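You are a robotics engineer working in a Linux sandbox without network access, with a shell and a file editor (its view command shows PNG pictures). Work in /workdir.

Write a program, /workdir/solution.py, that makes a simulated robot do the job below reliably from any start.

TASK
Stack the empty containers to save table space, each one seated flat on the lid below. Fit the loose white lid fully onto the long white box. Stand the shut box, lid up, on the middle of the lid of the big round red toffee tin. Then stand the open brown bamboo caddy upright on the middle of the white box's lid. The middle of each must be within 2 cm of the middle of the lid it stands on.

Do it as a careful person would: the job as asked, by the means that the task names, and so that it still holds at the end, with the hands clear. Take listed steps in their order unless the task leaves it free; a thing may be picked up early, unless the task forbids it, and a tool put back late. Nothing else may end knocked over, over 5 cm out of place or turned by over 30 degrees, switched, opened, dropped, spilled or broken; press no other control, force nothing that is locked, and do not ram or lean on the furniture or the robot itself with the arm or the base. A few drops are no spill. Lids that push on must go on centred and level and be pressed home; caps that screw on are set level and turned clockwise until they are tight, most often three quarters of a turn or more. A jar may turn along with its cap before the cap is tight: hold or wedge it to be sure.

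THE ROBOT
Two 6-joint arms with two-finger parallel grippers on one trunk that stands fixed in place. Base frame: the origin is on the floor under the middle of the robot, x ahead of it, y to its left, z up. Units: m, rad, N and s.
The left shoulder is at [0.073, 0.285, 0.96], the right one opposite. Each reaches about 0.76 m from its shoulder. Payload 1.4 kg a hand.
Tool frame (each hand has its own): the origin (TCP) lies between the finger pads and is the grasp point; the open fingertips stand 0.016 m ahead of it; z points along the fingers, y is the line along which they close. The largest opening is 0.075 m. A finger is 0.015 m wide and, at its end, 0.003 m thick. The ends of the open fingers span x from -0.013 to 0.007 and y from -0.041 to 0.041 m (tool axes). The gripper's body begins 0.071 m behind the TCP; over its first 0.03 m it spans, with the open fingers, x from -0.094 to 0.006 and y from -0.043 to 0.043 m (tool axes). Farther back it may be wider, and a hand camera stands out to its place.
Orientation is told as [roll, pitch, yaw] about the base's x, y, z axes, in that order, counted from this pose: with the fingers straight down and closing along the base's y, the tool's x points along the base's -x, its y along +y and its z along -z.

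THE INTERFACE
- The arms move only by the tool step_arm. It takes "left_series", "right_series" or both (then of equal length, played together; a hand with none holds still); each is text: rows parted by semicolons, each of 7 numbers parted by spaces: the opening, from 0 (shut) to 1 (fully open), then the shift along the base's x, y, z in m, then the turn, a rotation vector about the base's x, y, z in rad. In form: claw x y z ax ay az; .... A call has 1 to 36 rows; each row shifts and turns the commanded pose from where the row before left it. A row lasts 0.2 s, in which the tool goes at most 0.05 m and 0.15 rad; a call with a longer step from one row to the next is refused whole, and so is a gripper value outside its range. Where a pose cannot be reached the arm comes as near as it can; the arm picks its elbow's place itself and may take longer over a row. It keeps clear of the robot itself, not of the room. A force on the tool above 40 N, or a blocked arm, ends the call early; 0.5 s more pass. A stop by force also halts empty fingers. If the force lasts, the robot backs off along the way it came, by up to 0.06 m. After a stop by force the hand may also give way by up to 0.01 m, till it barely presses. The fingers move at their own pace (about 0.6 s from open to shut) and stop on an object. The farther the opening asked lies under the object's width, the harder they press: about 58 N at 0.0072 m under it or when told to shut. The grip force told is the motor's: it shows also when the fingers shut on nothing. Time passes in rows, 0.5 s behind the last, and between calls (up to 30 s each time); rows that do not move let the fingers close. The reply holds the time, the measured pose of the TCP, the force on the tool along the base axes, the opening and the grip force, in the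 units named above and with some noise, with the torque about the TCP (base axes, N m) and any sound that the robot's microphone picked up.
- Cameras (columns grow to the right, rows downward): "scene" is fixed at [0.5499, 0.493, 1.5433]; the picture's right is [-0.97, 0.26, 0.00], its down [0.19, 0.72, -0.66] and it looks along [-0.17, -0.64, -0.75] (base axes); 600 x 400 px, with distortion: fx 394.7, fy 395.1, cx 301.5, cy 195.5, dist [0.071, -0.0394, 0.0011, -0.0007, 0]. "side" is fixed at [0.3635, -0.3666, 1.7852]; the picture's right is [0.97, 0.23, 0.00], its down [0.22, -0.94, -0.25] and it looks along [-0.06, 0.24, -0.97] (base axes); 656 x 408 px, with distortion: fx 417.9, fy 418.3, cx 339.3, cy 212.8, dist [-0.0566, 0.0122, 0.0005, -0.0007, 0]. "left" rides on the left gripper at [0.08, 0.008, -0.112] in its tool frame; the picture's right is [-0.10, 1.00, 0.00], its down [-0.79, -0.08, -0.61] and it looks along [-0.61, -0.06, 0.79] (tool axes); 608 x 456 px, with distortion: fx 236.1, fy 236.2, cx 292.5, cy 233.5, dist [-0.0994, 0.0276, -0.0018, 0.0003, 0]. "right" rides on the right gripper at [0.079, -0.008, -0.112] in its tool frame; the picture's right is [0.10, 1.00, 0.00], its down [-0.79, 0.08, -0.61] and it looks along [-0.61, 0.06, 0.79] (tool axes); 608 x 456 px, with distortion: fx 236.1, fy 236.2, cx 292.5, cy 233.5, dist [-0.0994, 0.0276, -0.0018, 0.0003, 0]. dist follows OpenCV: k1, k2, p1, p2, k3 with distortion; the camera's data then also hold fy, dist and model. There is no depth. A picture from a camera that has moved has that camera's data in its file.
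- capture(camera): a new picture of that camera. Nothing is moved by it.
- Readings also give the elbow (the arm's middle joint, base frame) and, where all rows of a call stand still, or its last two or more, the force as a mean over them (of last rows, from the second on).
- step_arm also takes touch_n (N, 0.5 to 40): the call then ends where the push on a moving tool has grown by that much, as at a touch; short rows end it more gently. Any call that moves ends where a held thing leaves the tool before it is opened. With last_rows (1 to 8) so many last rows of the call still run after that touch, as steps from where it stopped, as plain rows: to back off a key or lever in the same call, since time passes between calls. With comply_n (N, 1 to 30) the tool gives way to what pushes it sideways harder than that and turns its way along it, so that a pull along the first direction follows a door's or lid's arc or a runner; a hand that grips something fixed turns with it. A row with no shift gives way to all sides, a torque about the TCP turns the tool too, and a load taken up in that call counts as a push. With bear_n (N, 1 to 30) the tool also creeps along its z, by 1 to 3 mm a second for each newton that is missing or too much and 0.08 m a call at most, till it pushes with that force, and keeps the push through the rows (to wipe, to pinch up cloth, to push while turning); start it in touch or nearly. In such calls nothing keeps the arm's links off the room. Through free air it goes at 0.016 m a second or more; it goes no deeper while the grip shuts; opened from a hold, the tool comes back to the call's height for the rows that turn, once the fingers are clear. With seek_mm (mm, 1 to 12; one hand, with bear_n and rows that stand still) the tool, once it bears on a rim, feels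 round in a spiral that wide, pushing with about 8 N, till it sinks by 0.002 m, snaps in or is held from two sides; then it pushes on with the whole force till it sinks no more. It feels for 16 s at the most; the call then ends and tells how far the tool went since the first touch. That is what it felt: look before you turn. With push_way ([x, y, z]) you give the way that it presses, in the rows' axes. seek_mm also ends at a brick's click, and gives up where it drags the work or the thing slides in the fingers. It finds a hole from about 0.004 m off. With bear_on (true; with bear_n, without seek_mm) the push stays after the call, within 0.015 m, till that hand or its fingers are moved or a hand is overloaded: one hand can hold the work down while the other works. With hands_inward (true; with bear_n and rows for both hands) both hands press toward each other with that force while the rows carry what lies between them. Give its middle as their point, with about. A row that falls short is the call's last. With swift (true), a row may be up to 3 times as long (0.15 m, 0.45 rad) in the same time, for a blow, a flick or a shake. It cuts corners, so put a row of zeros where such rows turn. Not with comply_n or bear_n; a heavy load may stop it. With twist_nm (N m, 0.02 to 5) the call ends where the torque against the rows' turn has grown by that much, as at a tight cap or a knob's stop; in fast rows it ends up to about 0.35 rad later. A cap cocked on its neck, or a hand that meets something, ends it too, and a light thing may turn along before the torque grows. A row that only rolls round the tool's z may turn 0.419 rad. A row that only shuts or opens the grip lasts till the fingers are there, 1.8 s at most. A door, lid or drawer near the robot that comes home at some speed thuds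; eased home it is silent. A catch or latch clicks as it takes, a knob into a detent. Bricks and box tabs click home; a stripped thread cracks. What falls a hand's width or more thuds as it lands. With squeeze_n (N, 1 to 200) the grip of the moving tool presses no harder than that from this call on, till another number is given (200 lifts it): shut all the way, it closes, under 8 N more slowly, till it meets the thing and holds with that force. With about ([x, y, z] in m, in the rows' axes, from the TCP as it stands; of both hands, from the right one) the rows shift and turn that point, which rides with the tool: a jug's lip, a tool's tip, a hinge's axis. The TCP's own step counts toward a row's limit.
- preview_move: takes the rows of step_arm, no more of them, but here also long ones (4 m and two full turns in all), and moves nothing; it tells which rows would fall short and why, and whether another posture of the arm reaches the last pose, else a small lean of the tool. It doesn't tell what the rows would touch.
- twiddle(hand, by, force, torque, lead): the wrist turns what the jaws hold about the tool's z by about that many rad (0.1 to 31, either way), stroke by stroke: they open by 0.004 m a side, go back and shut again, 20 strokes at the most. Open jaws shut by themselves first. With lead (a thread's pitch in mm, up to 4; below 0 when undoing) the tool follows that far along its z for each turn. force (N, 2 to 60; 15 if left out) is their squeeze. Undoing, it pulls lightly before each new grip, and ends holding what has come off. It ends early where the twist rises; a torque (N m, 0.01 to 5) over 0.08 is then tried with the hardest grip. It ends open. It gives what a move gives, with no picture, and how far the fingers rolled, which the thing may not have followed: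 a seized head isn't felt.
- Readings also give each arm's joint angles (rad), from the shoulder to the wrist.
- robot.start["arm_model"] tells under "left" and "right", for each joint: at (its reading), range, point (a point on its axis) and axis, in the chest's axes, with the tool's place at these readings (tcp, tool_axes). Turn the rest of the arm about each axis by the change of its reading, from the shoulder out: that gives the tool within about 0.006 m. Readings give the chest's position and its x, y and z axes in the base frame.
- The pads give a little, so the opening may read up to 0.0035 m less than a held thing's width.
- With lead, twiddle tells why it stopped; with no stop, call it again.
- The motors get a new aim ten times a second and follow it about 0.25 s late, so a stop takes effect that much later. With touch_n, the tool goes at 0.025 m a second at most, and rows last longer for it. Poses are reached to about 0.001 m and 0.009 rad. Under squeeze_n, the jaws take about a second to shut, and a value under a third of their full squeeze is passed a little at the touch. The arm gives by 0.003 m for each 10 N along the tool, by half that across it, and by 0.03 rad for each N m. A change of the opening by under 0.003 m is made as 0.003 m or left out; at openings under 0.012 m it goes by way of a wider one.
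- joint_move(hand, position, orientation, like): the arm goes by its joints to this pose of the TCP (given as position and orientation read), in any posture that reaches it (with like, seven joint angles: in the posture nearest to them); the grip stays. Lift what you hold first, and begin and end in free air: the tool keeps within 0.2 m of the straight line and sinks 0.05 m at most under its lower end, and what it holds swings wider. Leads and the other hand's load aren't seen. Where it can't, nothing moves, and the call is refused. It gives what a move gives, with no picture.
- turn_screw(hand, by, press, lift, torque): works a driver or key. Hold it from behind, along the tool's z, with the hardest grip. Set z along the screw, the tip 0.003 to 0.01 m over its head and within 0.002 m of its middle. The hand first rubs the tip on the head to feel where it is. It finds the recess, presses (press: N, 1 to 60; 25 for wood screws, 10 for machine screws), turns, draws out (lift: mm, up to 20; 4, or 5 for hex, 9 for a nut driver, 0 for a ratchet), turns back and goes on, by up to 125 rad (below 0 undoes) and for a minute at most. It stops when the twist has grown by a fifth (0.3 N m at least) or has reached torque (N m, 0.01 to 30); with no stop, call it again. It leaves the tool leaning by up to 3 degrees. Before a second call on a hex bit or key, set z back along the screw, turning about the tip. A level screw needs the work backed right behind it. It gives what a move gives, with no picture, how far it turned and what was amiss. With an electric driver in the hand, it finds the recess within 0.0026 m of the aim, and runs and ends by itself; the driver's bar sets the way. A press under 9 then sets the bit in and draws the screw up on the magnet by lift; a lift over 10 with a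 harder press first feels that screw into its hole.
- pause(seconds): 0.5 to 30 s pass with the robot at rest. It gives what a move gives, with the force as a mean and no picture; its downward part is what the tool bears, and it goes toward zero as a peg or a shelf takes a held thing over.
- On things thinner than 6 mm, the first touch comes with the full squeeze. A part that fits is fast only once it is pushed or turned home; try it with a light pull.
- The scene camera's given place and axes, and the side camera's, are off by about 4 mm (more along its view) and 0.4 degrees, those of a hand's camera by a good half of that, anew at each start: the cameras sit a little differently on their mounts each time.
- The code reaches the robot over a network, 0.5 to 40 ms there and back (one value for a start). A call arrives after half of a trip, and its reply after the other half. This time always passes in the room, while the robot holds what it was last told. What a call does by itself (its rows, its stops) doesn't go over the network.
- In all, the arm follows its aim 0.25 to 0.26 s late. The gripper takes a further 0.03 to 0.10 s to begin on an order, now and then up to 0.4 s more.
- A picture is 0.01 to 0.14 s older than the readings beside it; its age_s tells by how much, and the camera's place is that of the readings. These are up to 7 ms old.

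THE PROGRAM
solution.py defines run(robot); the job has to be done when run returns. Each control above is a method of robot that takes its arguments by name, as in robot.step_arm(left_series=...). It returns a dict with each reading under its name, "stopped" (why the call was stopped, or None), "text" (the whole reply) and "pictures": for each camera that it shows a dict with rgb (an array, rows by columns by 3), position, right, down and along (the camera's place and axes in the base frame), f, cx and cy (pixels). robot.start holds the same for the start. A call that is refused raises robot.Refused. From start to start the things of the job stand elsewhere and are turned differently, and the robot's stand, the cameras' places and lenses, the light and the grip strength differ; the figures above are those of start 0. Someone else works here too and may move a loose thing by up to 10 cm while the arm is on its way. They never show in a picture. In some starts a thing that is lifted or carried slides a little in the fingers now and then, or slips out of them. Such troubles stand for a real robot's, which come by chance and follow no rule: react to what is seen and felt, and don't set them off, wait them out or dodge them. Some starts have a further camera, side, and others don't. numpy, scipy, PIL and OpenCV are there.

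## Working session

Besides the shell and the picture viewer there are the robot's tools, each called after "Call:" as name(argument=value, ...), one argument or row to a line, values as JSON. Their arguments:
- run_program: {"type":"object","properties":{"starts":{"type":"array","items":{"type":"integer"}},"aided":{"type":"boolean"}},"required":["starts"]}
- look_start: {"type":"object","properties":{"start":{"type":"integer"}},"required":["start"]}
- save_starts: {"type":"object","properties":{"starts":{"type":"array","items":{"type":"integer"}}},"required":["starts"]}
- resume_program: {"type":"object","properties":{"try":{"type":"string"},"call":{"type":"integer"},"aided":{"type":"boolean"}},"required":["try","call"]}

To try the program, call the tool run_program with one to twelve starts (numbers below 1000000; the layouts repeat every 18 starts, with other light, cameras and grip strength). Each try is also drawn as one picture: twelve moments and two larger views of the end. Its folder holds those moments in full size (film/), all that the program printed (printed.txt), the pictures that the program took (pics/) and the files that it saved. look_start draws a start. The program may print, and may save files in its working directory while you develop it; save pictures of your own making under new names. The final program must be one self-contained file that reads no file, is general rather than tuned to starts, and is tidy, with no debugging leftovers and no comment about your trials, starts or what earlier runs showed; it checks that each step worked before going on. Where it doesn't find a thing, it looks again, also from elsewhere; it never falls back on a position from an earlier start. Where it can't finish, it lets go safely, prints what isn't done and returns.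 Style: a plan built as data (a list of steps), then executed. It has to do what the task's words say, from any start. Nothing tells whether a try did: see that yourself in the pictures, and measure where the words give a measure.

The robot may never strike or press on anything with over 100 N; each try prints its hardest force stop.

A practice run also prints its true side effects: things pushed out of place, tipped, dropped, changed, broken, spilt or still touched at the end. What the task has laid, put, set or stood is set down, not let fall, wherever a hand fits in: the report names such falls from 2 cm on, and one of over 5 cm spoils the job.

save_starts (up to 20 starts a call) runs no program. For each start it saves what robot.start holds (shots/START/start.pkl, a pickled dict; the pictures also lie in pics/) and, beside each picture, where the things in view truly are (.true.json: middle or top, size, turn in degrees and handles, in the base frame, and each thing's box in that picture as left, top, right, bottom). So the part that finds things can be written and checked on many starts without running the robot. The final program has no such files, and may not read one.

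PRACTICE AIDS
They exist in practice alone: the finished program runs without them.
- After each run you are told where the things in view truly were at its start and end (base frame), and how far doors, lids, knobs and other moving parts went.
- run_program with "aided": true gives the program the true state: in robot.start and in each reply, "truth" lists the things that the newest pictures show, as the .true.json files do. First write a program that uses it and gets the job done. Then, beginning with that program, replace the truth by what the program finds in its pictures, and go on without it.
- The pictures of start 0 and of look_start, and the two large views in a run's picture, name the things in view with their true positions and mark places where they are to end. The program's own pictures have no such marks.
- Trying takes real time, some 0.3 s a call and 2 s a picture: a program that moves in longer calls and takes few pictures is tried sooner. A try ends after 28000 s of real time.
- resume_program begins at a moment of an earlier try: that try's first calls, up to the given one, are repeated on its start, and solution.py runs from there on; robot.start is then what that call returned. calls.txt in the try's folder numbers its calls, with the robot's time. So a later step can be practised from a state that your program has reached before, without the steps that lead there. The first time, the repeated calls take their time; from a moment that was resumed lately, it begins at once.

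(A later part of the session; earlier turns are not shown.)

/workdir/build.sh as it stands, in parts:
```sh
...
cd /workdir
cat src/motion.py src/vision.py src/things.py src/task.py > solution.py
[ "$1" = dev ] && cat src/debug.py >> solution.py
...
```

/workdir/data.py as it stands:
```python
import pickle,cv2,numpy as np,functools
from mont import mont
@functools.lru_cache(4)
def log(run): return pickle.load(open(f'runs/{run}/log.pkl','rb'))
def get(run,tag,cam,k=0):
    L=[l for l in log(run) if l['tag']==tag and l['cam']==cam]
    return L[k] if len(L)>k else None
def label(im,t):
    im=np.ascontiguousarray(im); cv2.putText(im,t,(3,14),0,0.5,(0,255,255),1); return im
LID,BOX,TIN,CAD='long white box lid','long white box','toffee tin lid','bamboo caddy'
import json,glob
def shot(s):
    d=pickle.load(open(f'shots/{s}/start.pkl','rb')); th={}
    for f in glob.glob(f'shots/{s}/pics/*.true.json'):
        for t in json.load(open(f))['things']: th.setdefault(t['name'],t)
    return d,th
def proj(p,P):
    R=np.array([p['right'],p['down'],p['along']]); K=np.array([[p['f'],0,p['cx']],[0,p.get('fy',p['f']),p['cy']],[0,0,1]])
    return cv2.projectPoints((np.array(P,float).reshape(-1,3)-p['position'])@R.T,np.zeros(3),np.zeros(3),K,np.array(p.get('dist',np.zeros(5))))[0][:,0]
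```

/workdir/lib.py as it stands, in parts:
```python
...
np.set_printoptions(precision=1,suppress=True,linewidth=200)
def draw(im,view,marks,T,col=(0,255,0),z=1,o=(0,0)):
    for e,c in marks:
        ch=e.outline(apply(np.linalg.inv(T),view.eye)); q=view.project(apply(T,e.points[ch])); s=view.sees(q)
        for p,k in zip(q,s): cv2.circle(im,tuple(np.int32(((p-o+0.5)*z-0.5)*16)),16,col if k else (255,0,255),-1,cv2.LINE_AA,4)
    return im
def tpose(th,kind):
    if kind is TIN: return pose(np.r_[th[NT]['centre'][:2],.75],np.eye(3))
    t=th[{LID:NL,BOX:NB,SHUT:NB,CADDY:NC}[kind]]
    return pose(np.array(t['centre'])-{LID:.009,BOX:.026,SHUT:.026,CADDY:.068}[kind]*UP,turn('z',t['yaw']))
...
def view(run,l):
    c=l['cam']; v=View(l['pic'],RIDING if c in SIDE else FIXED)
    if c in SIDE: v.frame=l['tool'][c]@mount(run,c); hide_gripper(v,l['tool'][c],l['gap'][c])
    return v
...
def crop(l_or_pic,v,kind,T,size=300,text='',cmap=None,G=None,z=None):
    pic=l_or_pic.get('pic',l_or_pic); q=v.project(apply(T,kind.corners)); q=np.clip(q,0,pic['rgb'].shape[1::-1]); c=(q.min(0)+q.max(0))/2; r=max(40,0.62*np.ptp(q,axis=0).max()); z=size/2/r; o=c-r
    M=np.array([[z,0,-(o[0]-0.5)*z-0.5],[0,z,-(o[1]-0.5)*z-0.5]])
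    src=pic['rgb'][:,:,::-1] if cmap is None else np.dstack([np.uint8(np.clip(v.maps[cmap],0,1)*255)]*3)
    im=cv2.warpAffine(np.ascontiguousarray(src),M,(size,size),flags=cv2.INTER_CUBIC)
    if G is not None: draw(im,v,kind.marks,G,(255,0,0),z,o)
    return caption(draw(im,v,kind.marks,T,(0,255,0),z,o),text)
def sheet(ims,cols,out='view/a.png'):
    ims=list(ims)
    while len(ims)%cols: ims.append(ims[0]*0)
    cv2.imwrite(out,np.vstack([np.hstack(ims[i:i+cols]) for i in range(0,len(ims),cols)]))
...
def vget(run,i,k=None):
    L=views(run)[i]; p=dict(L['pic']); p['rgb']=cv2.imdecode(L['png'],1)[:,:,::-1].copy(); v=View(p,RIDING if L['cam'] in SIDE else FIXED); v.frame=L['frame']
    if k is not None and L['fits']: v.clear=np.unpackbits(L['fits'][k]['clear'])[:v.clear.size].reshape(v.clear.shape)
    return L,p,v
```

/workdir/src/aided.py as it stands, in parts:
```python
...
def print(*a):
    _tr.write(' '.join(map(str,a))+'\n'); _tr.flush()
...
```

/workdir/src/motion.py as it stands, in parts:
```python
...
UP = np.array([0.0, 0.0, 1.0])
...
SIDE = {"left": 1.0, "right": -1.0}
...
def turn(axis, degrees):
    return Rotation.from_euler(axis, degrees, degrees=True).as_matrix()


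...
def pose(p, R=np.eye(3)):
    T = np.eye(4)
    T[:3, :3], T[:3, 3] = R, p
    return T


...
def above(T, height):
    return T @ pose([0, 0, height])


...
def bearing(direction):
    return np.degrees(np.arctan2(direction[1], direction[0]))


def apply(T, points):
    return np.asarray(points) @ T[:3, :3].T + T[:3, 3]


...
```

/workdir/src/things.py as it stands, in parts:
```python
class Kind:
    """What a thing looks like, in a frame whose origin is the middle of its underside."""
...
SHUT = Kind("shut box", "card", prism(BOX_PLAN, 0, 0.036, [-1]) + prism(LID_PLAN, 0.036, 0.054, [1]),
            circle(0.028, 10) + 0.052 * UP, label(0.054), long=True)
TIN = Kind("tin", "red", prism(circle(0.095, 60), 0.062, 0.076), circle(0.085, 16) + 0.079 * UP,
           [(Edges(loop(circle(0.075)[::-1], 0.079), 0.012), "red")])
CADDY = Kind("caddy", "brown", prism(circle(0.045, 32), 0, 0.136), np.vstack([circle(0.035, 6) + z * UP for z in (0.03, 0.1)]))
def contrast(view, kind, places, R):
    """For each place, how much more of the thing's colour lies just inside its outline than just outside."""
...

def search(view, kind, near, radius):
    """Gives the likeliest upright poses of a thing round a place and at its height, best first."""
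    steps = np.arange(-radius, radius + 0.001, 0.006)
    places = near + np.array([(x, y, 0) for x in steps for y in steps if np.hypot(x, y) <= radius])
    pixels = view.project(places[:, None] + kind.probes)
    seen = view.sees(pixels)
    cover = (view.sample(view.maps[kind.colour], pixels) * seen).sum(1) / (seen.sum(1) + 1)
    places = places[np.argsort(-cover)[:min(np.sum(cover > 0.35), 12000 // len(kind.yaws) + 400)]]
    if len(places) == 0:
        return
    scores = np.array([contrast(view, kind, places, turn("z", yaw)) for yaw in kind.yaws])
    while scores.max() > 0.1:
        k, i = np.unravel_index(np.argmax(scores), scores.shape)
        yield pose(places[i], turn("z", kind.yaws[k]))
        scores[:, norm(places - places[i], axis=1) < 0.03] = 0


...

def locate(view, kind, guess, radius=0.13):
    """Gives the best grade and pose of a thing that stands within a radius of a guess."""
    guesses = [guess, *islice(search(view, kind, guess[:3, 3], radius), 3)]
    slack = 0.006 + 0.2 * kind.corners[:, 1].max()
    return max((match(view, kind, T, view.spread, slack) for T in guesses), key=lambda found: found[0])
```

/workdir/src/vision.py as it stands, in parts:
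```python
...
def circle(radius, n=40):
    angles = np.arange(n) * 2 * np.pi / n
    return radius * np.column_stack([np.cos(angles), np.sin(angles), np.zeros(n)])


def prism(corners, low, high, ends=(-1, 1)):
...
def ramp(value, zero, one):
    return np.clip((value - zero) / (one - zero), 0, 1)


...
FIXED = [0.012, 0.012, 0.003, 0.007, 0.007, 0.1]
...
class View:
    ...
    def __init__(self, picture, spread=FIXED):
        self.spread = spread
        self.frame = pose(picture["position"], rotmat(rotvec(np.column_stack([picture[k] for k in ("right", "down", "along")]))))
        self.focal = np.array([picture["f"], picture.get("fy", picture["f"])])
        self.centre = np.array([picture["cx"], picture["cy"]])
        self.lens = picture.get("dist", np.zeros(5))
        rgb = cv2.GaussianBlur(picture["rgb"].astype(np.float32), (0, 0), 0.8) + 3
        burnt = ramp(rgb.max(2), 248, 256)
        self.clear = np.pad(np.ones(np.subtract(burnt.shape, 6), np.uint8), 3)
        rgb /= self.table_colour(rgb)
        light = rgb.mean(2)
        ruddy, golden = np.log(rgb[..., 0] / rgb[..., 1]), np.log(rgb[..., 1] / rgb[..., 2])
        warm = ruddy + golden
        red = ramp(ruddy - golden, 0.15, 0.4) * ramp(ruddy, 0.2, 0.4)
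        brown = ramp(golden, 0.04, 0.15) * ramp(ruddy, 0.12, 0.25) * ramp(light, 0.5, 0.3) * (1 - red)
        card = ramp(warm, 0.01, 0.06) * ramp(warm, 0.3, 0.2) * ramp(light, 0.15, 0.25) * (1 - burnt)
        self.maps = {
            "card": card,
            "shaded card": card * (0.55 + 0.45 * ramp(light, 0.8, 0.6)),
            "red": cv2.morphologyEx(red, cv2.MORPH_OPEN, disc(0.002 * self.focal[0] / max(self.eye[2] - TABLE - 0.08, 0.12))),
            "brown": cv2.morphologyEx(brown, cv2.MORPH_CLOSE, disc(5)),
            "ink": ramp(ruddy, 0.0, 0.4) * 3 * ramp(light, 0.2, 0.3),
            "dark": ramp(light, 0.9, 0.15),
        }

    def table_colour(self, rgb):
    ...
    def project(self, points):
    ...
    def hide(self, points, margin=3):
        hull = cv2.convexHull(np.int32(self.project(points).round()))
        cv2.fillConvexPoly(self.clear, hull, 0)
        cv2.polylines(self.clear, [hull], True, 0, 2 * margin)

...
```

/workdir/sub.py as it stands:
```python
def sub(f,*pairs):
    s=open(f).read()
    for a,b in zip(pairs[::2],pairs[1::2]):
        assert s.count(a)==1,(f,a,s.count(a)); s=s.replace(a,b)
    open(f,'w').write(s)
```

View /workdir/view/a.png

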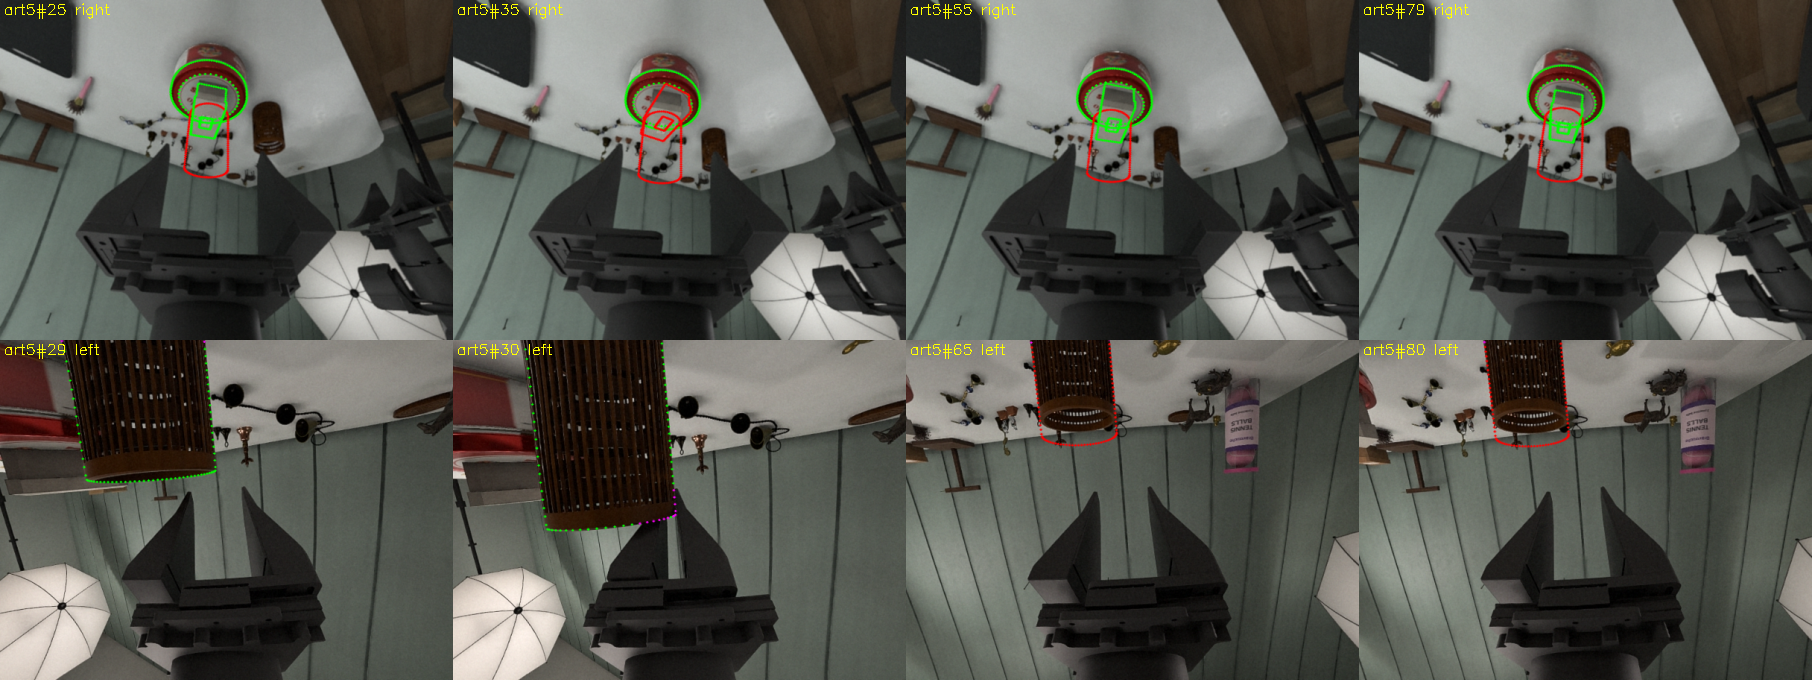

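```bash
cd /workdir && cat > t5.py <<'E'
from lib import *
ims=[]
def panels(p,v,T,tag):
    q=v.project(apply(T,TIN.corners+[0,0,0.03])); c=(q.min(0)+q.max(0))/2; r=0.7*np.ptp(q,axis=0).max(); size=300; z=size/2/r; o=c-r
    M=np.array([[z,0,-(o[0]-0.5)*z-0.5],[0,z,-(o[1]-0.5)*z-0.5]])
    rgb=cv2.GaussianBlur(p['rgb'].astype(np.float32),(0,0),0.8)+3; rgb/=v.table_colour(rgb)
    warm=np.log(rgb[...,0]/rgb[...,2]); light=rgb.mean(2)
    for src in (p['rgb'][:,:,::-1],cv2.applyColorMap(np.uint8(np.clip((warm+0.04)/0.24,0,1)*255),cv2.COLORMAP_JET),cv2.applyColorMap(np.uint8(np.clip(light/1.2,0,1)*255),cv2.COLORMAP_JET)):
        ims.append(caption(cv2.warpAffine(np.ascontiguousarray(src),M,(size,size),flags=cv2.INTER_CUBIC),tag))
L,p,v=vget('017_start5',25); panels(p,v,L['fits'][0]['T'],'5')
for run,tag,cam in [('009_start1','boxed','right'),('012_start3','boxed','right'),('012_start6','boxed','right'),('012_start7','boxed','right'),('012_start4','boxed','left'),('012_start6','boxleft','right'),('012_start7','boxleft','right')]:
    l=get(run,tag,cam); v=view(run,l); panels(l['pic'],v,tpose(l['all'],TIN),run[-1]+tag)
sheet(ims,6)
E
python t5.py
```

```text
(no output)
```

View /workdir/view/a.png

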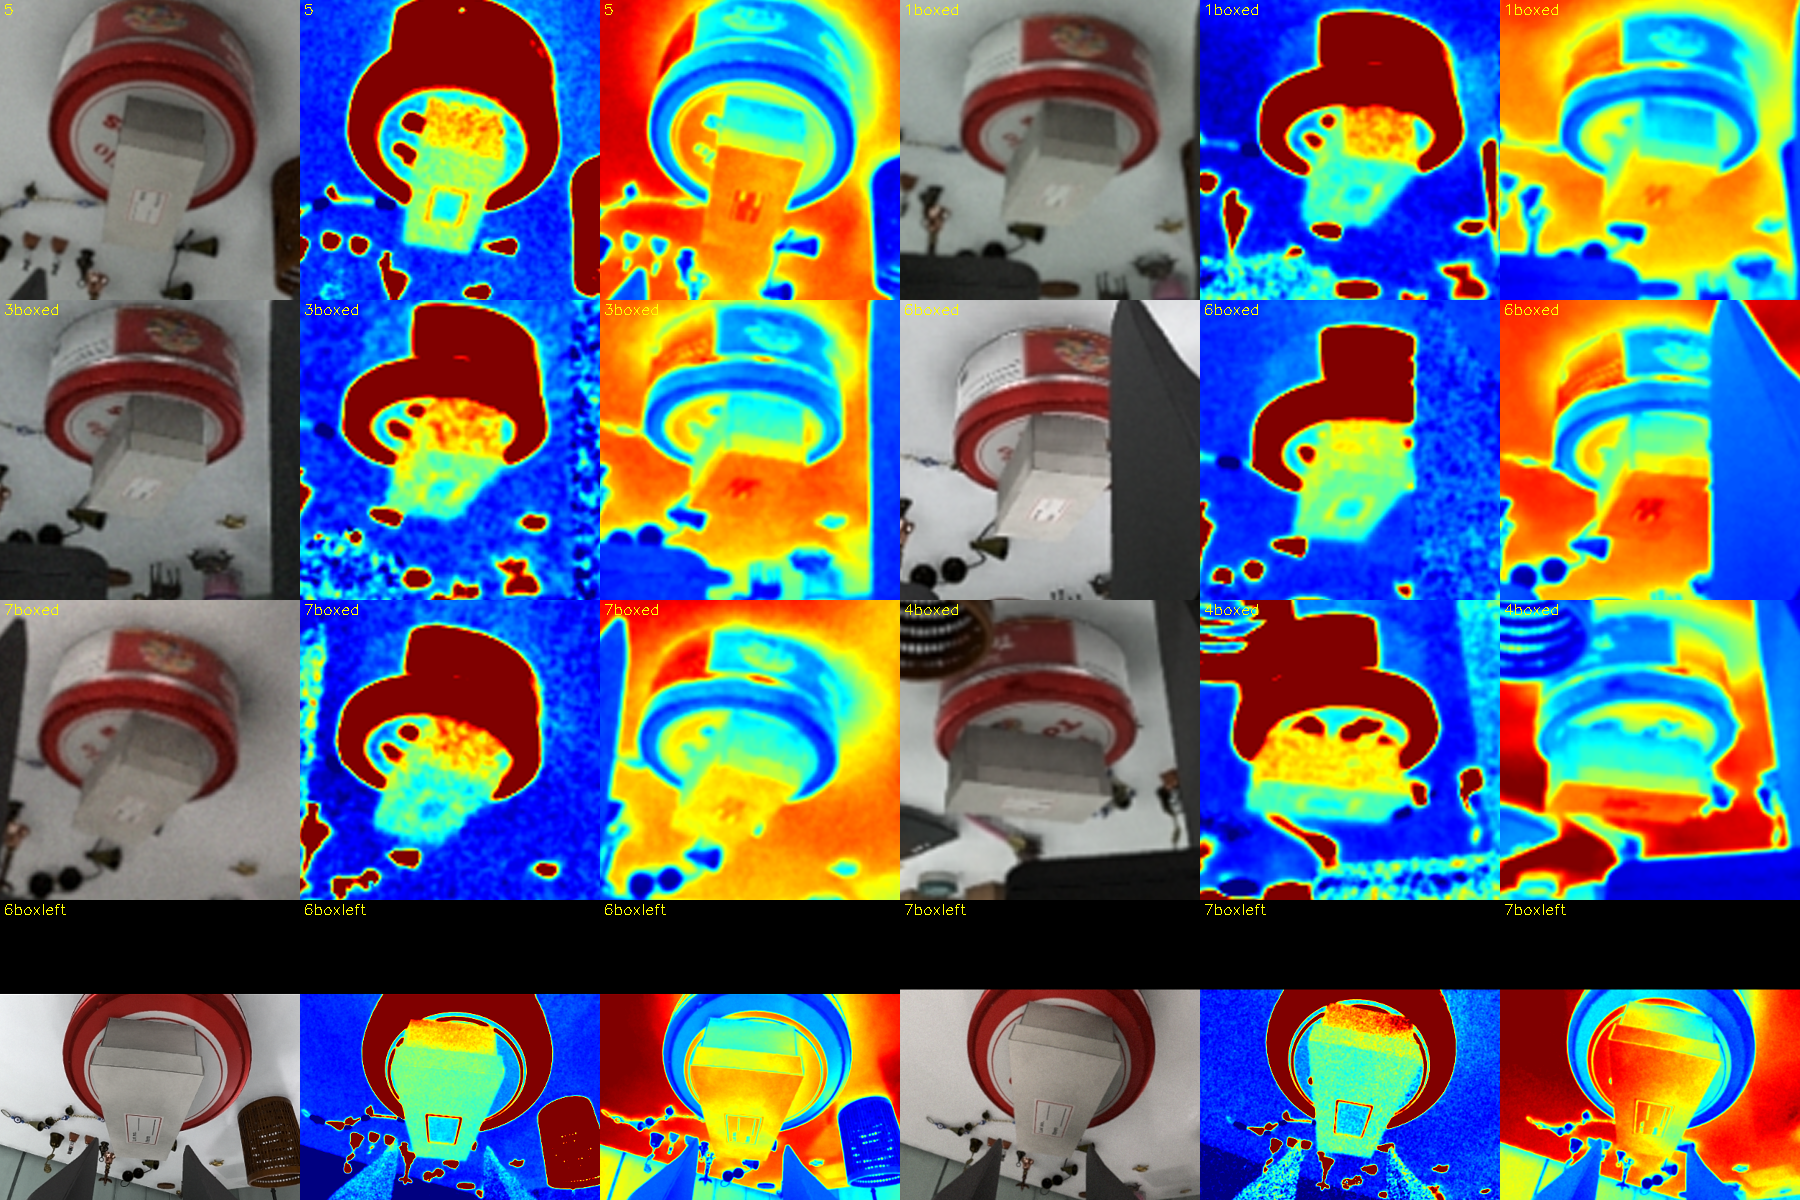

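```bash
cd /workdir && python - <<'E'
from sub import sub
sub('src/things.py','''def search(view, kind, near, radius):
    """Gives the likeliest upright poses of a thing round a place and at its height, best first."""
    steps = np.arange(-radius, radius + 0.001, 0.006)
    places = near + np.array([(x, y, 0) for x in steps for y in steps if np.hypot(x, y) <= radius])
''','''def search(view, kind, near, radius):
    """Gives the likeliest poses of a thing that stands in the plane of a given pose and round it, best first."""
    steps = np.arange(-radius, radius + 0.001, 0.006)
    places = apply(near, [(x, y, 0) for x in steps for y in steps if np.hypot(x, y) <= radius])
    turns = [near[:3, :3] @ turn("z", yaw) for yaw in kind.yaws]
''','''contrast(view, kind, places, turn("z", yaw)) for yaw in kind.yaws])''','''contrast(view, kind, places, R) for R in turns])''',
'yield pose(places[i], turn("z", kind.yaws[k]))','yield pose(places[i], turns[k])',
'def locate(view, kind, guess, radius=0.13):','def locate(view, kind, guess, radius=0.13, spread=None):',
'search(view, kind, guess[:3, 3], radius)','search(view, kind, guess, radius)','T, view.spread, slack)','T, spread or view.spread, slack)')
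sub('src/vision.py','''            "shaded card": card * (0.55 + 0.45 * ramp(light, 0.8, 0.6)),
''','''            "warm card": card * ramp(warm, -0.02, 0.11) / np.maximum(ramp(warm, -0.02, 0.06), 1e-3),
''')
E
cat > s5.py <<'E'
from lib import *
import sys
res=[]
def cases():
    for run in ['009_start1','012_start3','012_start4','012_start6','012_start7']:
        for tag,cam in [('boxed','right'),('boxed','left'),('boxleft','right'),('boxed','scene'),('boxed','side')]:
            l=get(run,tag,cam)
            if l: yield run[-1]+tag+cam,l['pic'],view(run,l),l['all']
    for run,ids in [('017_start5',(25,35,50,55,64,70,79))]:
        for i in ids:
            L,p,v=vget(run,i,0); yield f'{run}#{i}',p,v,L['truth']
for name,p,v,th in cases():
    g,T=locate(v,TIN,tpose(th,TIN)); seat=above(T,TIN.height); true=np.subtract(th[NB]['centre'],th[NT]['centre'])[:2]*1e3
    print('%-18s %.2f'%(name,g),end='')
    for col in ('card','warm card'):
        SHUT.colour=col; SHUT.marks[0]=(SHUT.marks[0][0],col)
        g,F=locate(v,SHUT,seat,0.1,FIXED); d=(inv(seat)@F)[:3,3]; d=(seat[:3,:3]@d)
        print(' | %.2f err %4.0f %4.0f yaw %4.0f'%(g,*((F-seat)[:2,3]*1e3-true),(bearing(F[:3,0])-th[NB]['yaw']+90)%180-90),end='')
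    print(); res.append((g,name,p,v,F))
res.sort(key=lambda r:r[0]); ims=[]
for g,name,p,v,F in res[:9]: ims+=[crop(p,v,SHUT,F,text=f"{name} {g:.2f}"),crop(p,v,SHUT,F,cmap=SHUT.colour)]
sheet(ims,6)
E
python s5.py
```

```text
1boxedright        0.78 | 0.60 err   -0    0 yaw    3 | 0.60 err    1    2 yaw    3
1boxedleft         0.69 | 0.64 err    1    1 yaw    6 | 0.67 err   -1    2 yaw    1
1boxleftright      0.66 | 0.70 err   -5   -3 yaw    2 | 0.72 err   -4   -2 yaw    2
1boxedscene        0.83 | 0.60 err    0   -0 yaw   -1 | 0.59 err    0   -0 yaw   -0
1boxedside         0.91 | 0.66 err   -1   -1 yaw    1 | 0.69 err   -1   -1 yaw    0
3boxedright        0.78 | 0.64 err   -1   -2 yaw   -2 | 0.71 err   -1   -1 yaw   -1
3boxedleft         0.67 | 0.60 err    3   -2 yaw    4 | 0.57 err   -1   -1 yaw   -1
3boxleftright      0.49 | 0.73 err   -4   -3 yaw   -1 | 0.76 err   -4   -3 yaw   -1
3boxedscene        0.88 | 0.68 err   -0    1 yaw   -0 | 0.71 err   -0    1 yaw    0
3boxedside         0.92 | 0.67 err    0   -1 yaw    0 | 0.71 err    0   -1 yaw   -1
4boxedright        0.75 | 0.45 err  -17  -36 yaw   81 | 0.48 err  -15  -36 yaw   82
4boxedleft         0.68 | 0.50 err    2   -2 yaw   -4 | 0.53 err    2   -2 yaw   -2
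4boxleftright      0.56 | 0.72 err   -5   -3 yaw   -1 | 0.64 err   -5   -3 yaw   -1
4boxedscene        0.65 | 0.66 err   -1   -1 yaw    0 | 0.70 err   -1   -1 yaw    0
4boxedside         0.97 | 0.60 err   -1    3 yaw   -1 | 0.56 err   -1    4 yaw    1
6boxedright        0.56 | 0.61 err    1    4 yaw   -1 | 0.70 err   -1    0 yaw    0
6boxedleft         0.67 | 0.73 err    0    2 yaw    1 | 0.77 err    1    1 yaw   -0
6boxleftright      0.60 | 0.76 err   -3   -2 yaw    2 | 0.77 err   -3   -2 yaw    2
6boxedscene        0.74 | 0.69 err    1    2 yaw    1 | 0.71 err    0    3 yaw    1
6boxedside         0.95 | 0.72 err    1    1 yaw   -1 | 0.69 err    0    2 yaw   -0
7boxedright        0.73 | 0.68 err   -1    0 yaw   -5 | 0.69 err   -1    1 yaw   -5
7boxedleft         0.69 | 0.53 err   15  -19 yaw    4 | 0.00 err   -1    4 yaw  -27
7boxleftright      0.67 | 0.66 err   -3   -2 yaw   -2 | 0.61 err   -3   -2 yaw   -2
7boxedscene        0.00 | 0.66 err    1    0 yaw    0 | 0.70 err    1   -1 yaw    0
7boxedside         0.95 | 0.66 err    1   -0 yaw    0 | 0.66 err    1   -0 yaw    0
017_start5#25      0.81 | 0.00 err  -13   -7 yaw  -26 | 0.58 err    3    2 yaw   -5
017_start5#35      0.81 | 0.51 err    6    5 yaw   -7 | 0.62 err    1    1 yaw   -5
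017_start5#50      0.79 | 0.53 err    7    5 yaw   -6 | 0.62 err    2    1 yaw   -5
017_start5#55      0.79 | 0.54 err    7    5 yaw   -6 | 0.73 err    1   -0 yaw   -4
017_start5#64      0.82 | 0.00 err  -13   -8 yaw  -28 | 0.60 err   -1   -1 yaw   -2
017_start5#70      0.81 | 0.00 err  -12   -7 yaw  -25 | 0.50 err   -0    1 yaw   -0
017_start5#79      0.82 | 0.00 err  -13   -9 yaw  -27 | 0.59 err   -0   -1 yaw   -1
```

```bash
cd /workdir && cat > t6.py <<'E'
from lib import *
np.set_printoptions(precision=2)
for s in range(18):
    d,th=shot(s); print(s,{k:(np.array(p['position']),round(p['f']),p['rgb'].shape[:2]) for k,p in d['pictures'].items() if k not in SIDE})
print(sorted({(l['tag'],l['cam']) for l in log('012_start6') if l['cam'] in('scene','side')}))
ims=[]
for run in ['009_start1','012_start3','012_start4','012_start6','012_start7']:
    for tag in ('overtin','overbox','end'):
      for cam in ('scene','side'):
        l=get(run,tag,cam)
        if l: 
            v=view(run,l); ims.append(crop(l,v,Kind('x','red',prism(circle(.12),0,.3),TIN.probes),tpose(l['all'],TIN),text=run[-1]+tag+cam))
sheet(ims,6)
E
sed -i 's/def draw(im,view,marks,T,col=(0,255,0),z=1,o=(0,0)):/def draw(im,view,marks,T,col=(0,255,0),z=1,o=(0,0)):\n    if len(marks)==1 and marks[0][0].points[:,2].max()>.29: return im/' lib.py; python t6.py
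```

```text
0 {'scene': (array([0.55, 0.49, 1.54]), 395, (400, 600)), 'side': (array([ 0.36, -0.37,  1.79]), 418, (408, 656))}
1 {'scene': (array([ 0.88, -0.18,  1.55]), 470, (400, 600)), 'side': (array([0.33, 0.2 , 1.72]), 397, (408, 656))}
2 {'scene': (array([1.02, 0.17, 1.4 ]), 539, (400, 600)), 'side': (array([0.65, 0.06, 2.08]), 537, (408, 656))}
3 {'scene': (array([ 0.85, -0.13,  1.57]), 456, (400, 600)), 'side': (array([0.2 , 0.24, 2.04]), 537, (408, 656))}
4 {'scene': (array([0.78, 0.28, 1.61]), 539, (400, 600)), 'side': (array([ 0.44, -0.03,  2.15]), 537, (408, 656))}
5 {'scene': (array([ 0.98, -0.33,  1.55]), 521, (400, 600)), 'side': (array([ 0.21, -0.36,  1.76]), 537, (408, 656))}
6 {'scene': (array([ 0.89, -0.26,  1.47]), 515, (400, 600)), 'side': (array([0.48, 0.19, 1.72]), 382, (408, 656))}
7 {'scene': (array([0.59, 0.59, 1.4 ]), 519, (400, 600)), 'side': (array([ 0.5 , -0.25,  1.8 ]), 527, (408, 656))}
8 {'scene': (array([ 0.74, -0.54,  1.64]), 515, (400, 600)), 'side': (array([ 0.4 , -0.  ,  1.83]), 358, (408, 656))}
9 {'scene': (array([0.78, 0.34, 1.5 ]), 539, (400, 600)), 'side': (array([0.24, 0.11, 1.69]), 434, (408, 656))}
10 {'scene': (array([0.89, 0.36, 1.37]), 539, (400, 600)), 'side': (array([ 0.46, -0.04,  1.71]), 460, (408, 656))}
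11 {'scene': (array([ 0.76, -0.25,  1.56]), 469, (400, 600)), 'side': (array([0.24, 0.2 , 1.68]), 412, (408, 656))}
12 {'scene': (array([ 0.74, -0.25,  1.59]), 502, (400, 600)), 'side': (array([0.15, 0.22, 2.06]), 537, (408, 656))}
13 {'scene': (array([0.91, 0.08, 1.44]), 464, (400, 600)), 'side': (array([0.28, 0.22, 1.98]), 537, (408, 656))}
14 {'scene': (array([ 0.96, -0.53,  1.54]), 523, (400, 600)), 'side': (array([ 0.59, -0.07,  1.81]), 495, (408, 656))}
15 {'scene': (array([0.69, 0.33, 1.58]), 519, (400, 600)), 'side': (array([0.25, 0.24, 2.04]), 537, (408, 656))}
16 {'scene': (array([0.72, 0.49, 1.59]), 431, (400, 600)), 'side': (array([ 0.2 , -0.15,  1.82]), 486, (408, 656))}
17 {'scene': (array([1.03, 0.17, 1.45]), 539, (400, 600)), 'side': (array([ 0.29, -0.04,  1.8 ]), 432, (408, 656))}
[('beside', 'scene'), ('boxed', 'scene'), ('boxed', 'side'), ('cadheld', 'scene'), ('end', 'scene'), ('end', 'side'), ('overbox', 'scene'), ('overbox', 'side'), ('overtin', 'scene'), ('overtin', 'side'), ('survey', 'scene'), ('survey', 'side')]
```

View /workdir/view/a.png

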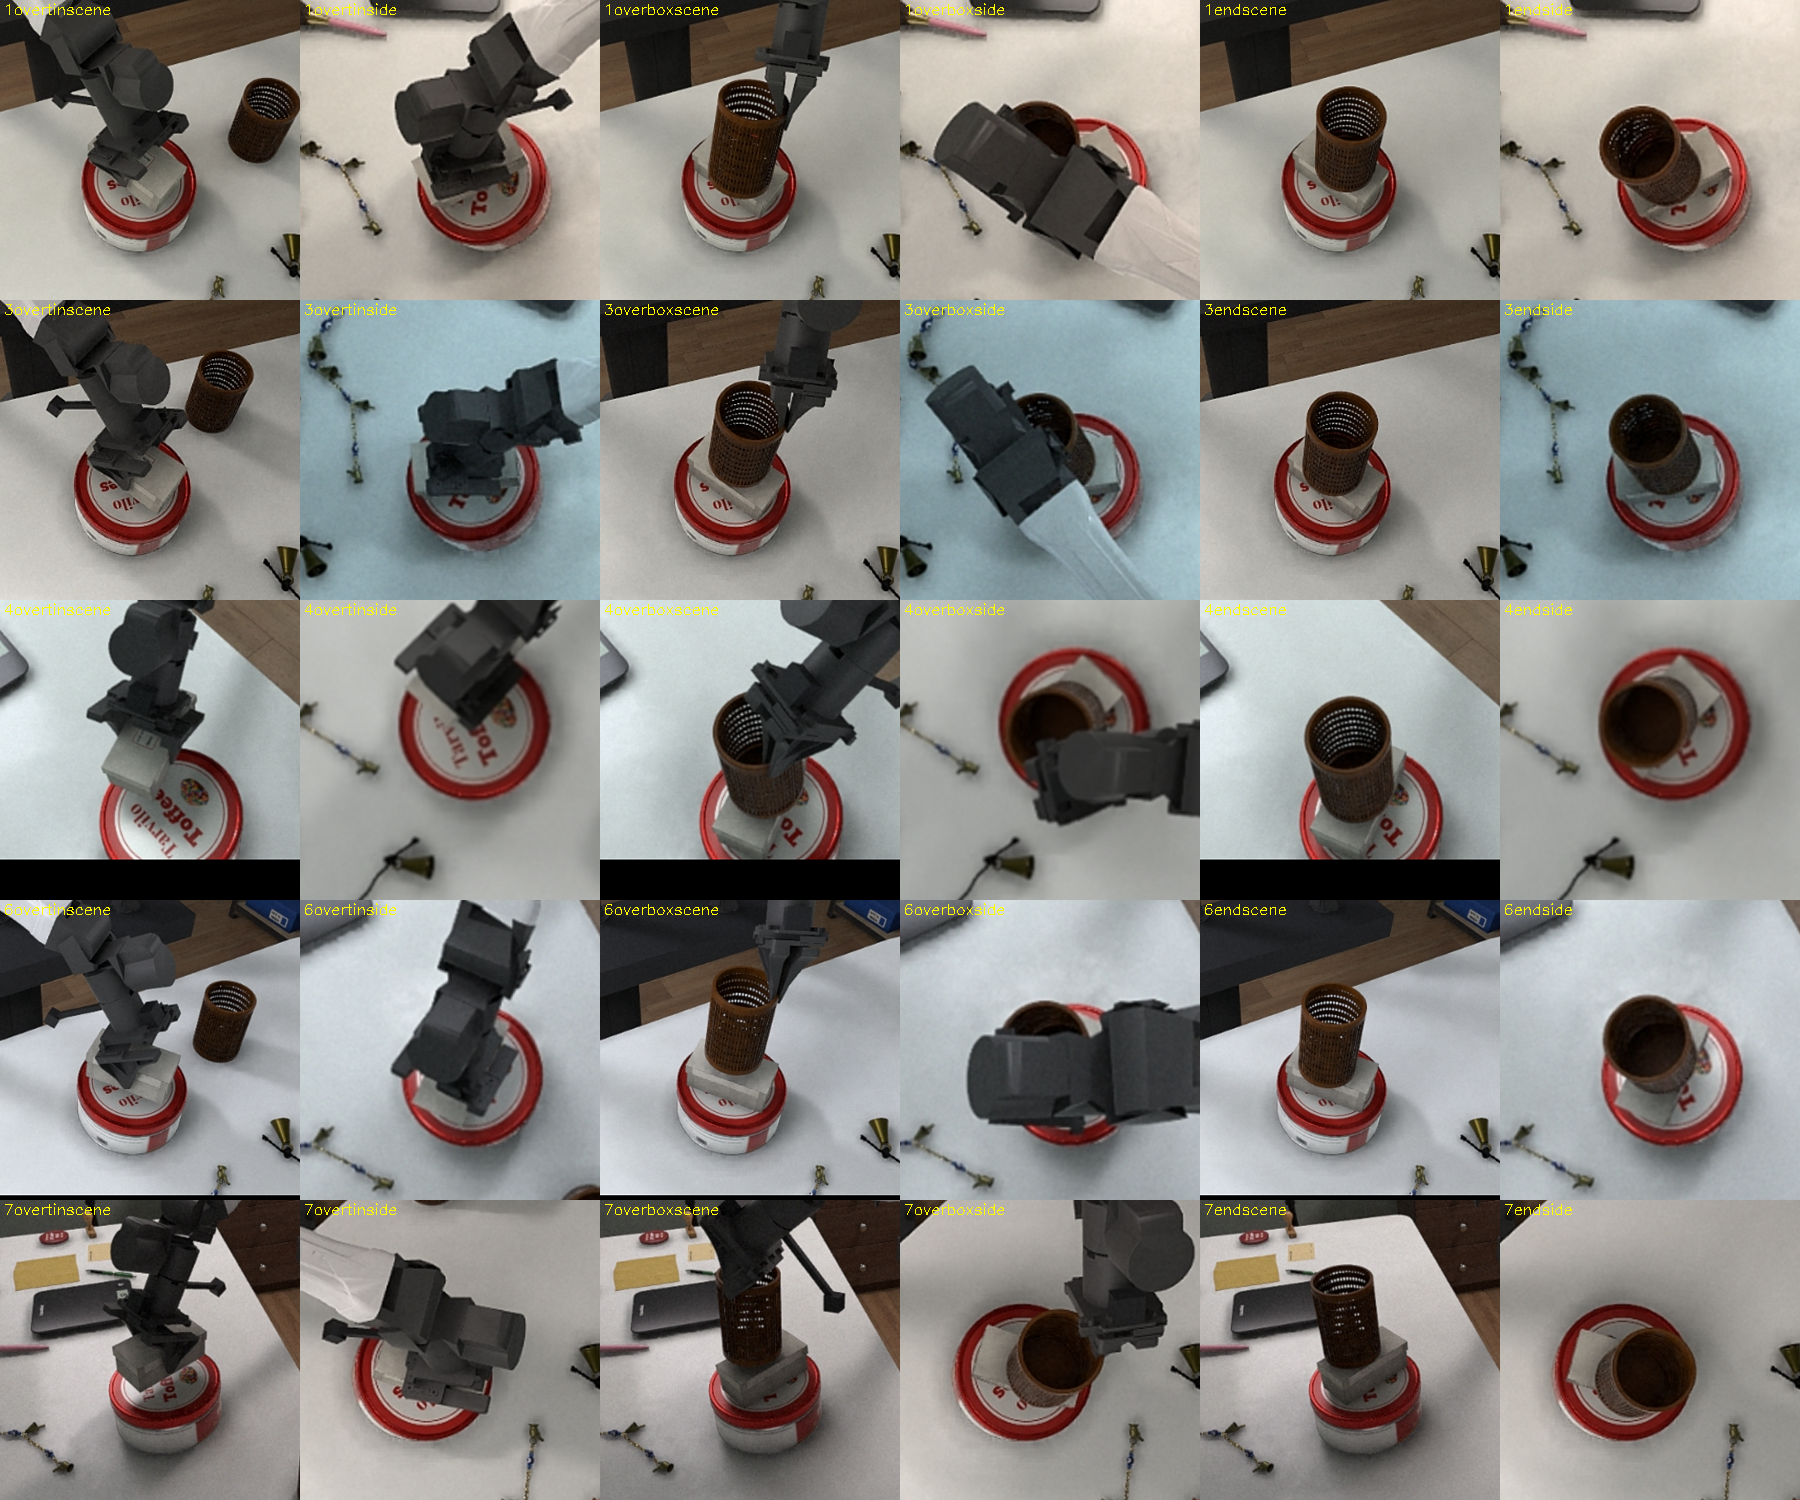

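```bash
cd /workdir && sed -n '/163.1   #29/,/189.0 SURVEY/p' runs/017_start5/trace.txt | cut -c1-170 | head -30; cat > s6.py <<'E'
from lib import *
res=[]
for run in ['009_start1','012_start3','012_start4','012_start6','012_start7']:
  for tag,cam in [('overbox','scene'),('overbox','side'),('end','scene'),('end','side'),('end','left'),('end','right')]:
    l=get(run,tag,cam)
    if not l: continue
    v=view(run,l); th=l['all']
    g,T=locate(v,TIN,tpose(th,TIN)); seat=above(T,TIN.height); true=np.subtract(th[NC]['centre'],th[NT]['centre'])*1e3; h=th[NC]['centre'][2]-.068-.829
    print('%-18s %.2f h%.0f'%(run[-1]+tag+cam,g,h*1e3),end='')
    for dz in ((0,-.008,.008) if tag=='overbox' else (0,)):
        g,F=locate(v,CADDY,above(seat,h+dz),0.1,FIXED)
        print(' | %.2f err %4.0f %4.0f %4.0f'%(g,*((apply(F,.068*UP)-apply(seat,(h+.068)*UP))*1e3-[*true[:2],0])),end='')
        if dz==0: res.append((g,l,v,F,CADDY)); C=F
    v.hide(apply(C,CADDY.corners))
    true=np.subtract(th[NB]['centre'],th[NT]['centre'])[:2]*1e3
    for col in ('card','warm card'):
        SHUT.colour=col; SHUT.marks[0]=(SHUT.marks[0][0],col)
        g,F=locate(v,SHUT,seat,0.1,FIXED)
        print(' || %.2f err %4.0f %4.0f yaw %4.0f'%(g,*((F-seat)[:2,3]*1e3-true),(bearing(F[:3,0])-th[NB]['yaw']+90)%180-90),end='')
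    print()
E
python s6.py
```

```text
163.1   #29 left locate caddy g0.64 [526.6 216.5 738. ] y0.2 t2.5 d [-1.5  3.   1.4] TRUE [531. 211. 818.] y-15 t0
165.2     mv l c123 [555.  252.4 875.9] err [ 1.3 -0.8  2.5] f [-0.9 -0.8  1.8] 
166.3     mv l c124 [555.7 254.  870.7] err [2.  0.8 2.3] f [ 0.5 -0.3  1.8] 
167.3     mv l c125 [553.1 253.2 867.2] err [-0.6 -0.  -1.2] f [-0.6  0.6  1.9] 
168.8   grip left 0 gap 0.0081
170.5     mv l c127 [549.7 253.4 881.1] err [-4.3  1.1 -7.5] f [-1.5  0.3 -3.8] 
171.7     mv l c128 [553.3 252.4 887.5] err [-0.7  0.1 -1.1] f [-3.   0.1 -3.9] 
171.7   #30 left match caddy g0.58 [529.8 218.3 757.8] y-28.4 t0.3 d [ 3.1  2.5 -0.5] TRUE [529. 215. 836.] y-21 t2
171.7   hold caddy [112.4 -39.8  65.7] [-0.3 57.4  0.3] gap 0.0076
174.3 !! [] stopped in row 9 (left hand): the held thing left the tool; the commanded pose is now the measured one
174.3 LETGO <run_path>.Setback: stopped in row 9 (left hand): the held thing left the tool; the commanded pose is now the measured one
176.6     mv l c132 [558.  251.3 970.3] err [-0.  0.  0.] f [1.  0.7 0.2] 
178.7   grip left 0.04 gap 0.04
181.2     mv l c134 [ 558.   251.1 1009.2] err [-0.3 -0.1 -0.2] f [-1.2  0.2 -3.5] 
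182.7     mv l c135 [ 521.3  272.1 1038.1] err [1.1 0.6 3.3] f [ 3.9 -0.4  0.8] 
187.7     mv l c137 [ 297.8  299.4 1017.1] err [-2.2 -0.6 -2.9] f [ 3.2  0.2 -0.4] 
189.0   grip left 0.075 gap 0.075
189.0   grip right 0.075 gap 0.0748
189.0   #31 scene survey tin g0.73 [552.9   8.5 748.9] y4.0 t0.1 d  TRUE [550.   0. 820.] y-90 t0
189.0   #32 side survey tin g0.78 [548.7   4.5 749.2] y5.9 t0.0 d  TRUE [550.   0. 820.] y-90 t0
189.0   #33 left survey tin g0.51 [527.4   4.3 743. ] y-0.3 t1.0 d  TRUE [550.   0. 820.] y-90 t0
189.0   #34 right survey tin g0.75 [582.7  -6.7 738.2] y-0.3 t2.8 d  TRUE [550.   0. 820.] y-90 t0
189.0   #31 scene survey caddy g0.70 [612.4 289.5 750.2] y-0.2 t0.1 d  TRUE [608. 277. 818.] y1 t0
189.0   #32 side survey caddy g1.00 [610.3 285.1 747.1] y1.0 t0.1 d  TRUE [608. 277. 818.] y1 t0
189.0   #33 left survey caddy g0.81 [596.2 266.5 725.3] y-2.3 t0.9 d  TRUE [608. 277. 818.] y1 t0
189.0   #34 right survey caddy g0.45 [639.2 252.  746.9] y-0.4 t1.9 d  TRUE [608. 277. 818.] y1 t0
189.0 SURVEY None {'tin': '[548.7   4.5 749.2] y5.9 t0.0', 'caddy': '[610.3 285.1 747.1] y1.0 t0.1'}
1overboxscene      0.62 h79 | 0.59 err   11   -7    1 | 0.58 err    7   -5   -8 | 0.57 err   14   -9    8 || 0.00 err    6   -1 yaw  -25 || 0.00 err    6   -1 yaw  -26
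1overboxside       0.00 h79 | 0.00 err  -16   11   -0 | 0.00 err  -14    8   -8 | 0.00 err  -19   13    8 || 0.41 err  -12  -45 yaw  -83 || 0.38 err  -13  -45 yaw  -84
1endscene          0.72 h54 | 1.00 err    1    0   -2 || 0.00 err    7    1 yaw  -35 || 0.00 err    6    3 yaw  -35
1endside           0.81 h54 | 0.99 err    2   -1   -4 || 0.50 err  -40   28 yaw  -24 || 0.47 err  -39   32 yaw  -29
1endleft           0.00 h54 | 0.49 err    3   -1   -1 || 0.00 err   -0    7 yaw  -35 || 0.00 err   -1    7 yaw  -35
1endright          0.78 h54 | 0.40 err    5    2    1 || 0.00 err    2    0 yaw  -21 || 0.47 err   -5  -43 yaw  -87
3overboxscene      0.72 h77 | 0.86 err   -0   -0   -3 | 0.86 err   -4    2  -10 | 0.82 err    4   -2    7 || 0.00 err    2   -5 yaw  -30 || 0.00 err    2   -5 yaw  -30
3overboxside       0.00 h77 | 0.00 err   -1   -0   -0 | 0.00 err    2   -2   -8 | 0.00 err   -3    1    8 || 0.44 err  -61   -7 yaw  -69 || 0.36 err   -5    1 yaw  -38
3endscene          0.82 h54 | 0.99 err    1   -1   -1 || 0.00 err    2   -5 yaw  -30 || 0.00 err    2   -5 yaw  -30
3endside           0.61 h54 | 0.97 err   -1   -2   -2 || 0.50 err  -52   15 yaw  -14 || 0.49 err  -51   15 yaw  -13
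3endleft           0.39 h54 | 0.41 err    3   -3    0 || 0.00 err   -4    2 yaw  -37 || 0.00 err   -4    2 yaw  -37
3endright          0.78 h54 | 0.43 err    5    2   -1 || 0.45 err   -7  -45 yaw  -87 || 0.48 err   -7  -45 yaw  -86
4overboxscene      0.55 h73 | 0.57 err   -2    0   -1 | 0.59 err   -3   -2   -9 | 0.00 err   -0    3    8 || 0.00 err    6   19 yaw  -32 || 0.00 err    6   19 yaw  -32
4overboxside       0.00 h74 | 0.00 err    2    0    0 | 0.50 err    4    0   -8 | 0.00 err    1    0    8 || 0.31 err   -1    1 yaw  -22 || 0.33 err   -2    2 yaw  -22
4endscene          0.00 h55 | 0.89 err   -1    2   -2 || 0.00 err    3   21 yaw  -29 || 0.00 err    3   21 yaw  -29
4endside           0.87 h55 | 0.87 err    3    3   -1 || 0.34 err   -7    5 yaw  -29 || 0.33 err   -7    5 yaw  -29
4endleft           0.44 h55 | 0.35 err   -1    3    2 || 0.43 err  -38    0 yaw   89 || 0.48 err  -15  -45 yaw  -84
4endright          0.77 h55 | 0.36 err    8    5   -0 || 0.00 err   -4   15 yaw  -21 || 0.42 err  -21  -36 yaw   82
6overboxscene      0.00 h84 | 0.58 err    2    3   -2 | 0.64 err   -4    6   -9 | 0.00 err  -11   12    8 || 0.00 err   -1   10 yaw  -37 || 0.00 err   -1    9 yaw  -37
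6overboxside       0.00 h84 | 0.00 err    2    8   -0 | 0.00 err    2    5   -8 | 0.00 err    2   10    8 || 0.00 err   -1    7 yaw  -38 || 0.00 err   -2    8 yaw  -38
6endscene          0.00 h54 | 0.92 err    2    1   -1 || 0.00 err    1    6 yaw  -36 || 0.00 err    1    7 yaw  -35
6endside           0.76 h54 | 0.96 err   -2    2   -2 || 0.43 err   -6    4 yaw  -36 || 0.46 err   -6   17 yaw  -59
6endleft           0.00 h54 | 0.43 err   -4    2    1 || 0.00 err   -7    8 yaw  -36 || 0.00 err   -8   10 yaw  -36
6endright          0.56 h54 | 0.54 err    5    6   -0 || 0.37 err   -9  -46 yaw  -89 || 0.37 err   -9  -45 yaw  -89
7overboxscene      0.00 h71 | 0.00 err    2    2   -0 | 0.50 err    2   -7   -8 | 0.00 err    2   11    7 || 0.00 err    5    7 yaw  -27 || 0.57 err    2    0 yaw    1
7overboxside       0.76 h71 | 0.00 err   -5   -2    1 | 0.00 err   -4    1   -7 | 0.00 err   -5   -4    8 || 0.38 err    2    1 yaw  -33 || 0.39 err    2    1 yaw  -32
7endscene          0.50 h54 | 0.98 err    1   -1   -1 || 0.00 err    6    6 yaw  -28 || 0.00 err    5    3 yaw  -30
7endside           0.79 h54 | 0.98 err    0    0   -0 || 0.39 err    3    6 yaw  -40 || 0.38 err    2    6 yaw  -39
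7endleft           0.50 h54 | 0.34 err    0    4    2 || 0.31 err  -21   37 yaw  -10 || 0.29 err  -22   37 yaw  -10
7endright          0.75 h54 | 0.61 err    7    3   -1 || 0.50 err  -13  -39 yaw   85 || 0.52 err  -13  -39 yaw   85
```

```bash
cd /workdir && ls runs/017_start5 runs/017_start5/film; sed -n '125,136p' runs/017_start5/calls.txt | cut -c1-260; python vv.py 017_start5 2 450 0 31
```

```text
runs/017_start5:
calls.txt
film
film.png
moves.pkl
pics
printed.txt
solution.py
trace.txt
views.pkl

runs/017_start5/film:
00_0s.png
01_19s.png
02_42s.png
03_65s.png
04_89s.png
05_118s.png
06_162s.png
07_201s.png
08_232s.png
09_281s.png
10_332s.png
11_396s.png
125 167.3 s step_arm
126 168.8 s step_arm
127 170.5 s step_arm
128 171.7 s step_arm
129 171.7 s capture
130 174.3 s step_arm
131 175.9 s step_arm
132 176.6 s step_arm
133 178.7 s step_arm
134 181.2 s step_arm
135 182.7 s step_arm
136 185.1 s step_arm
```

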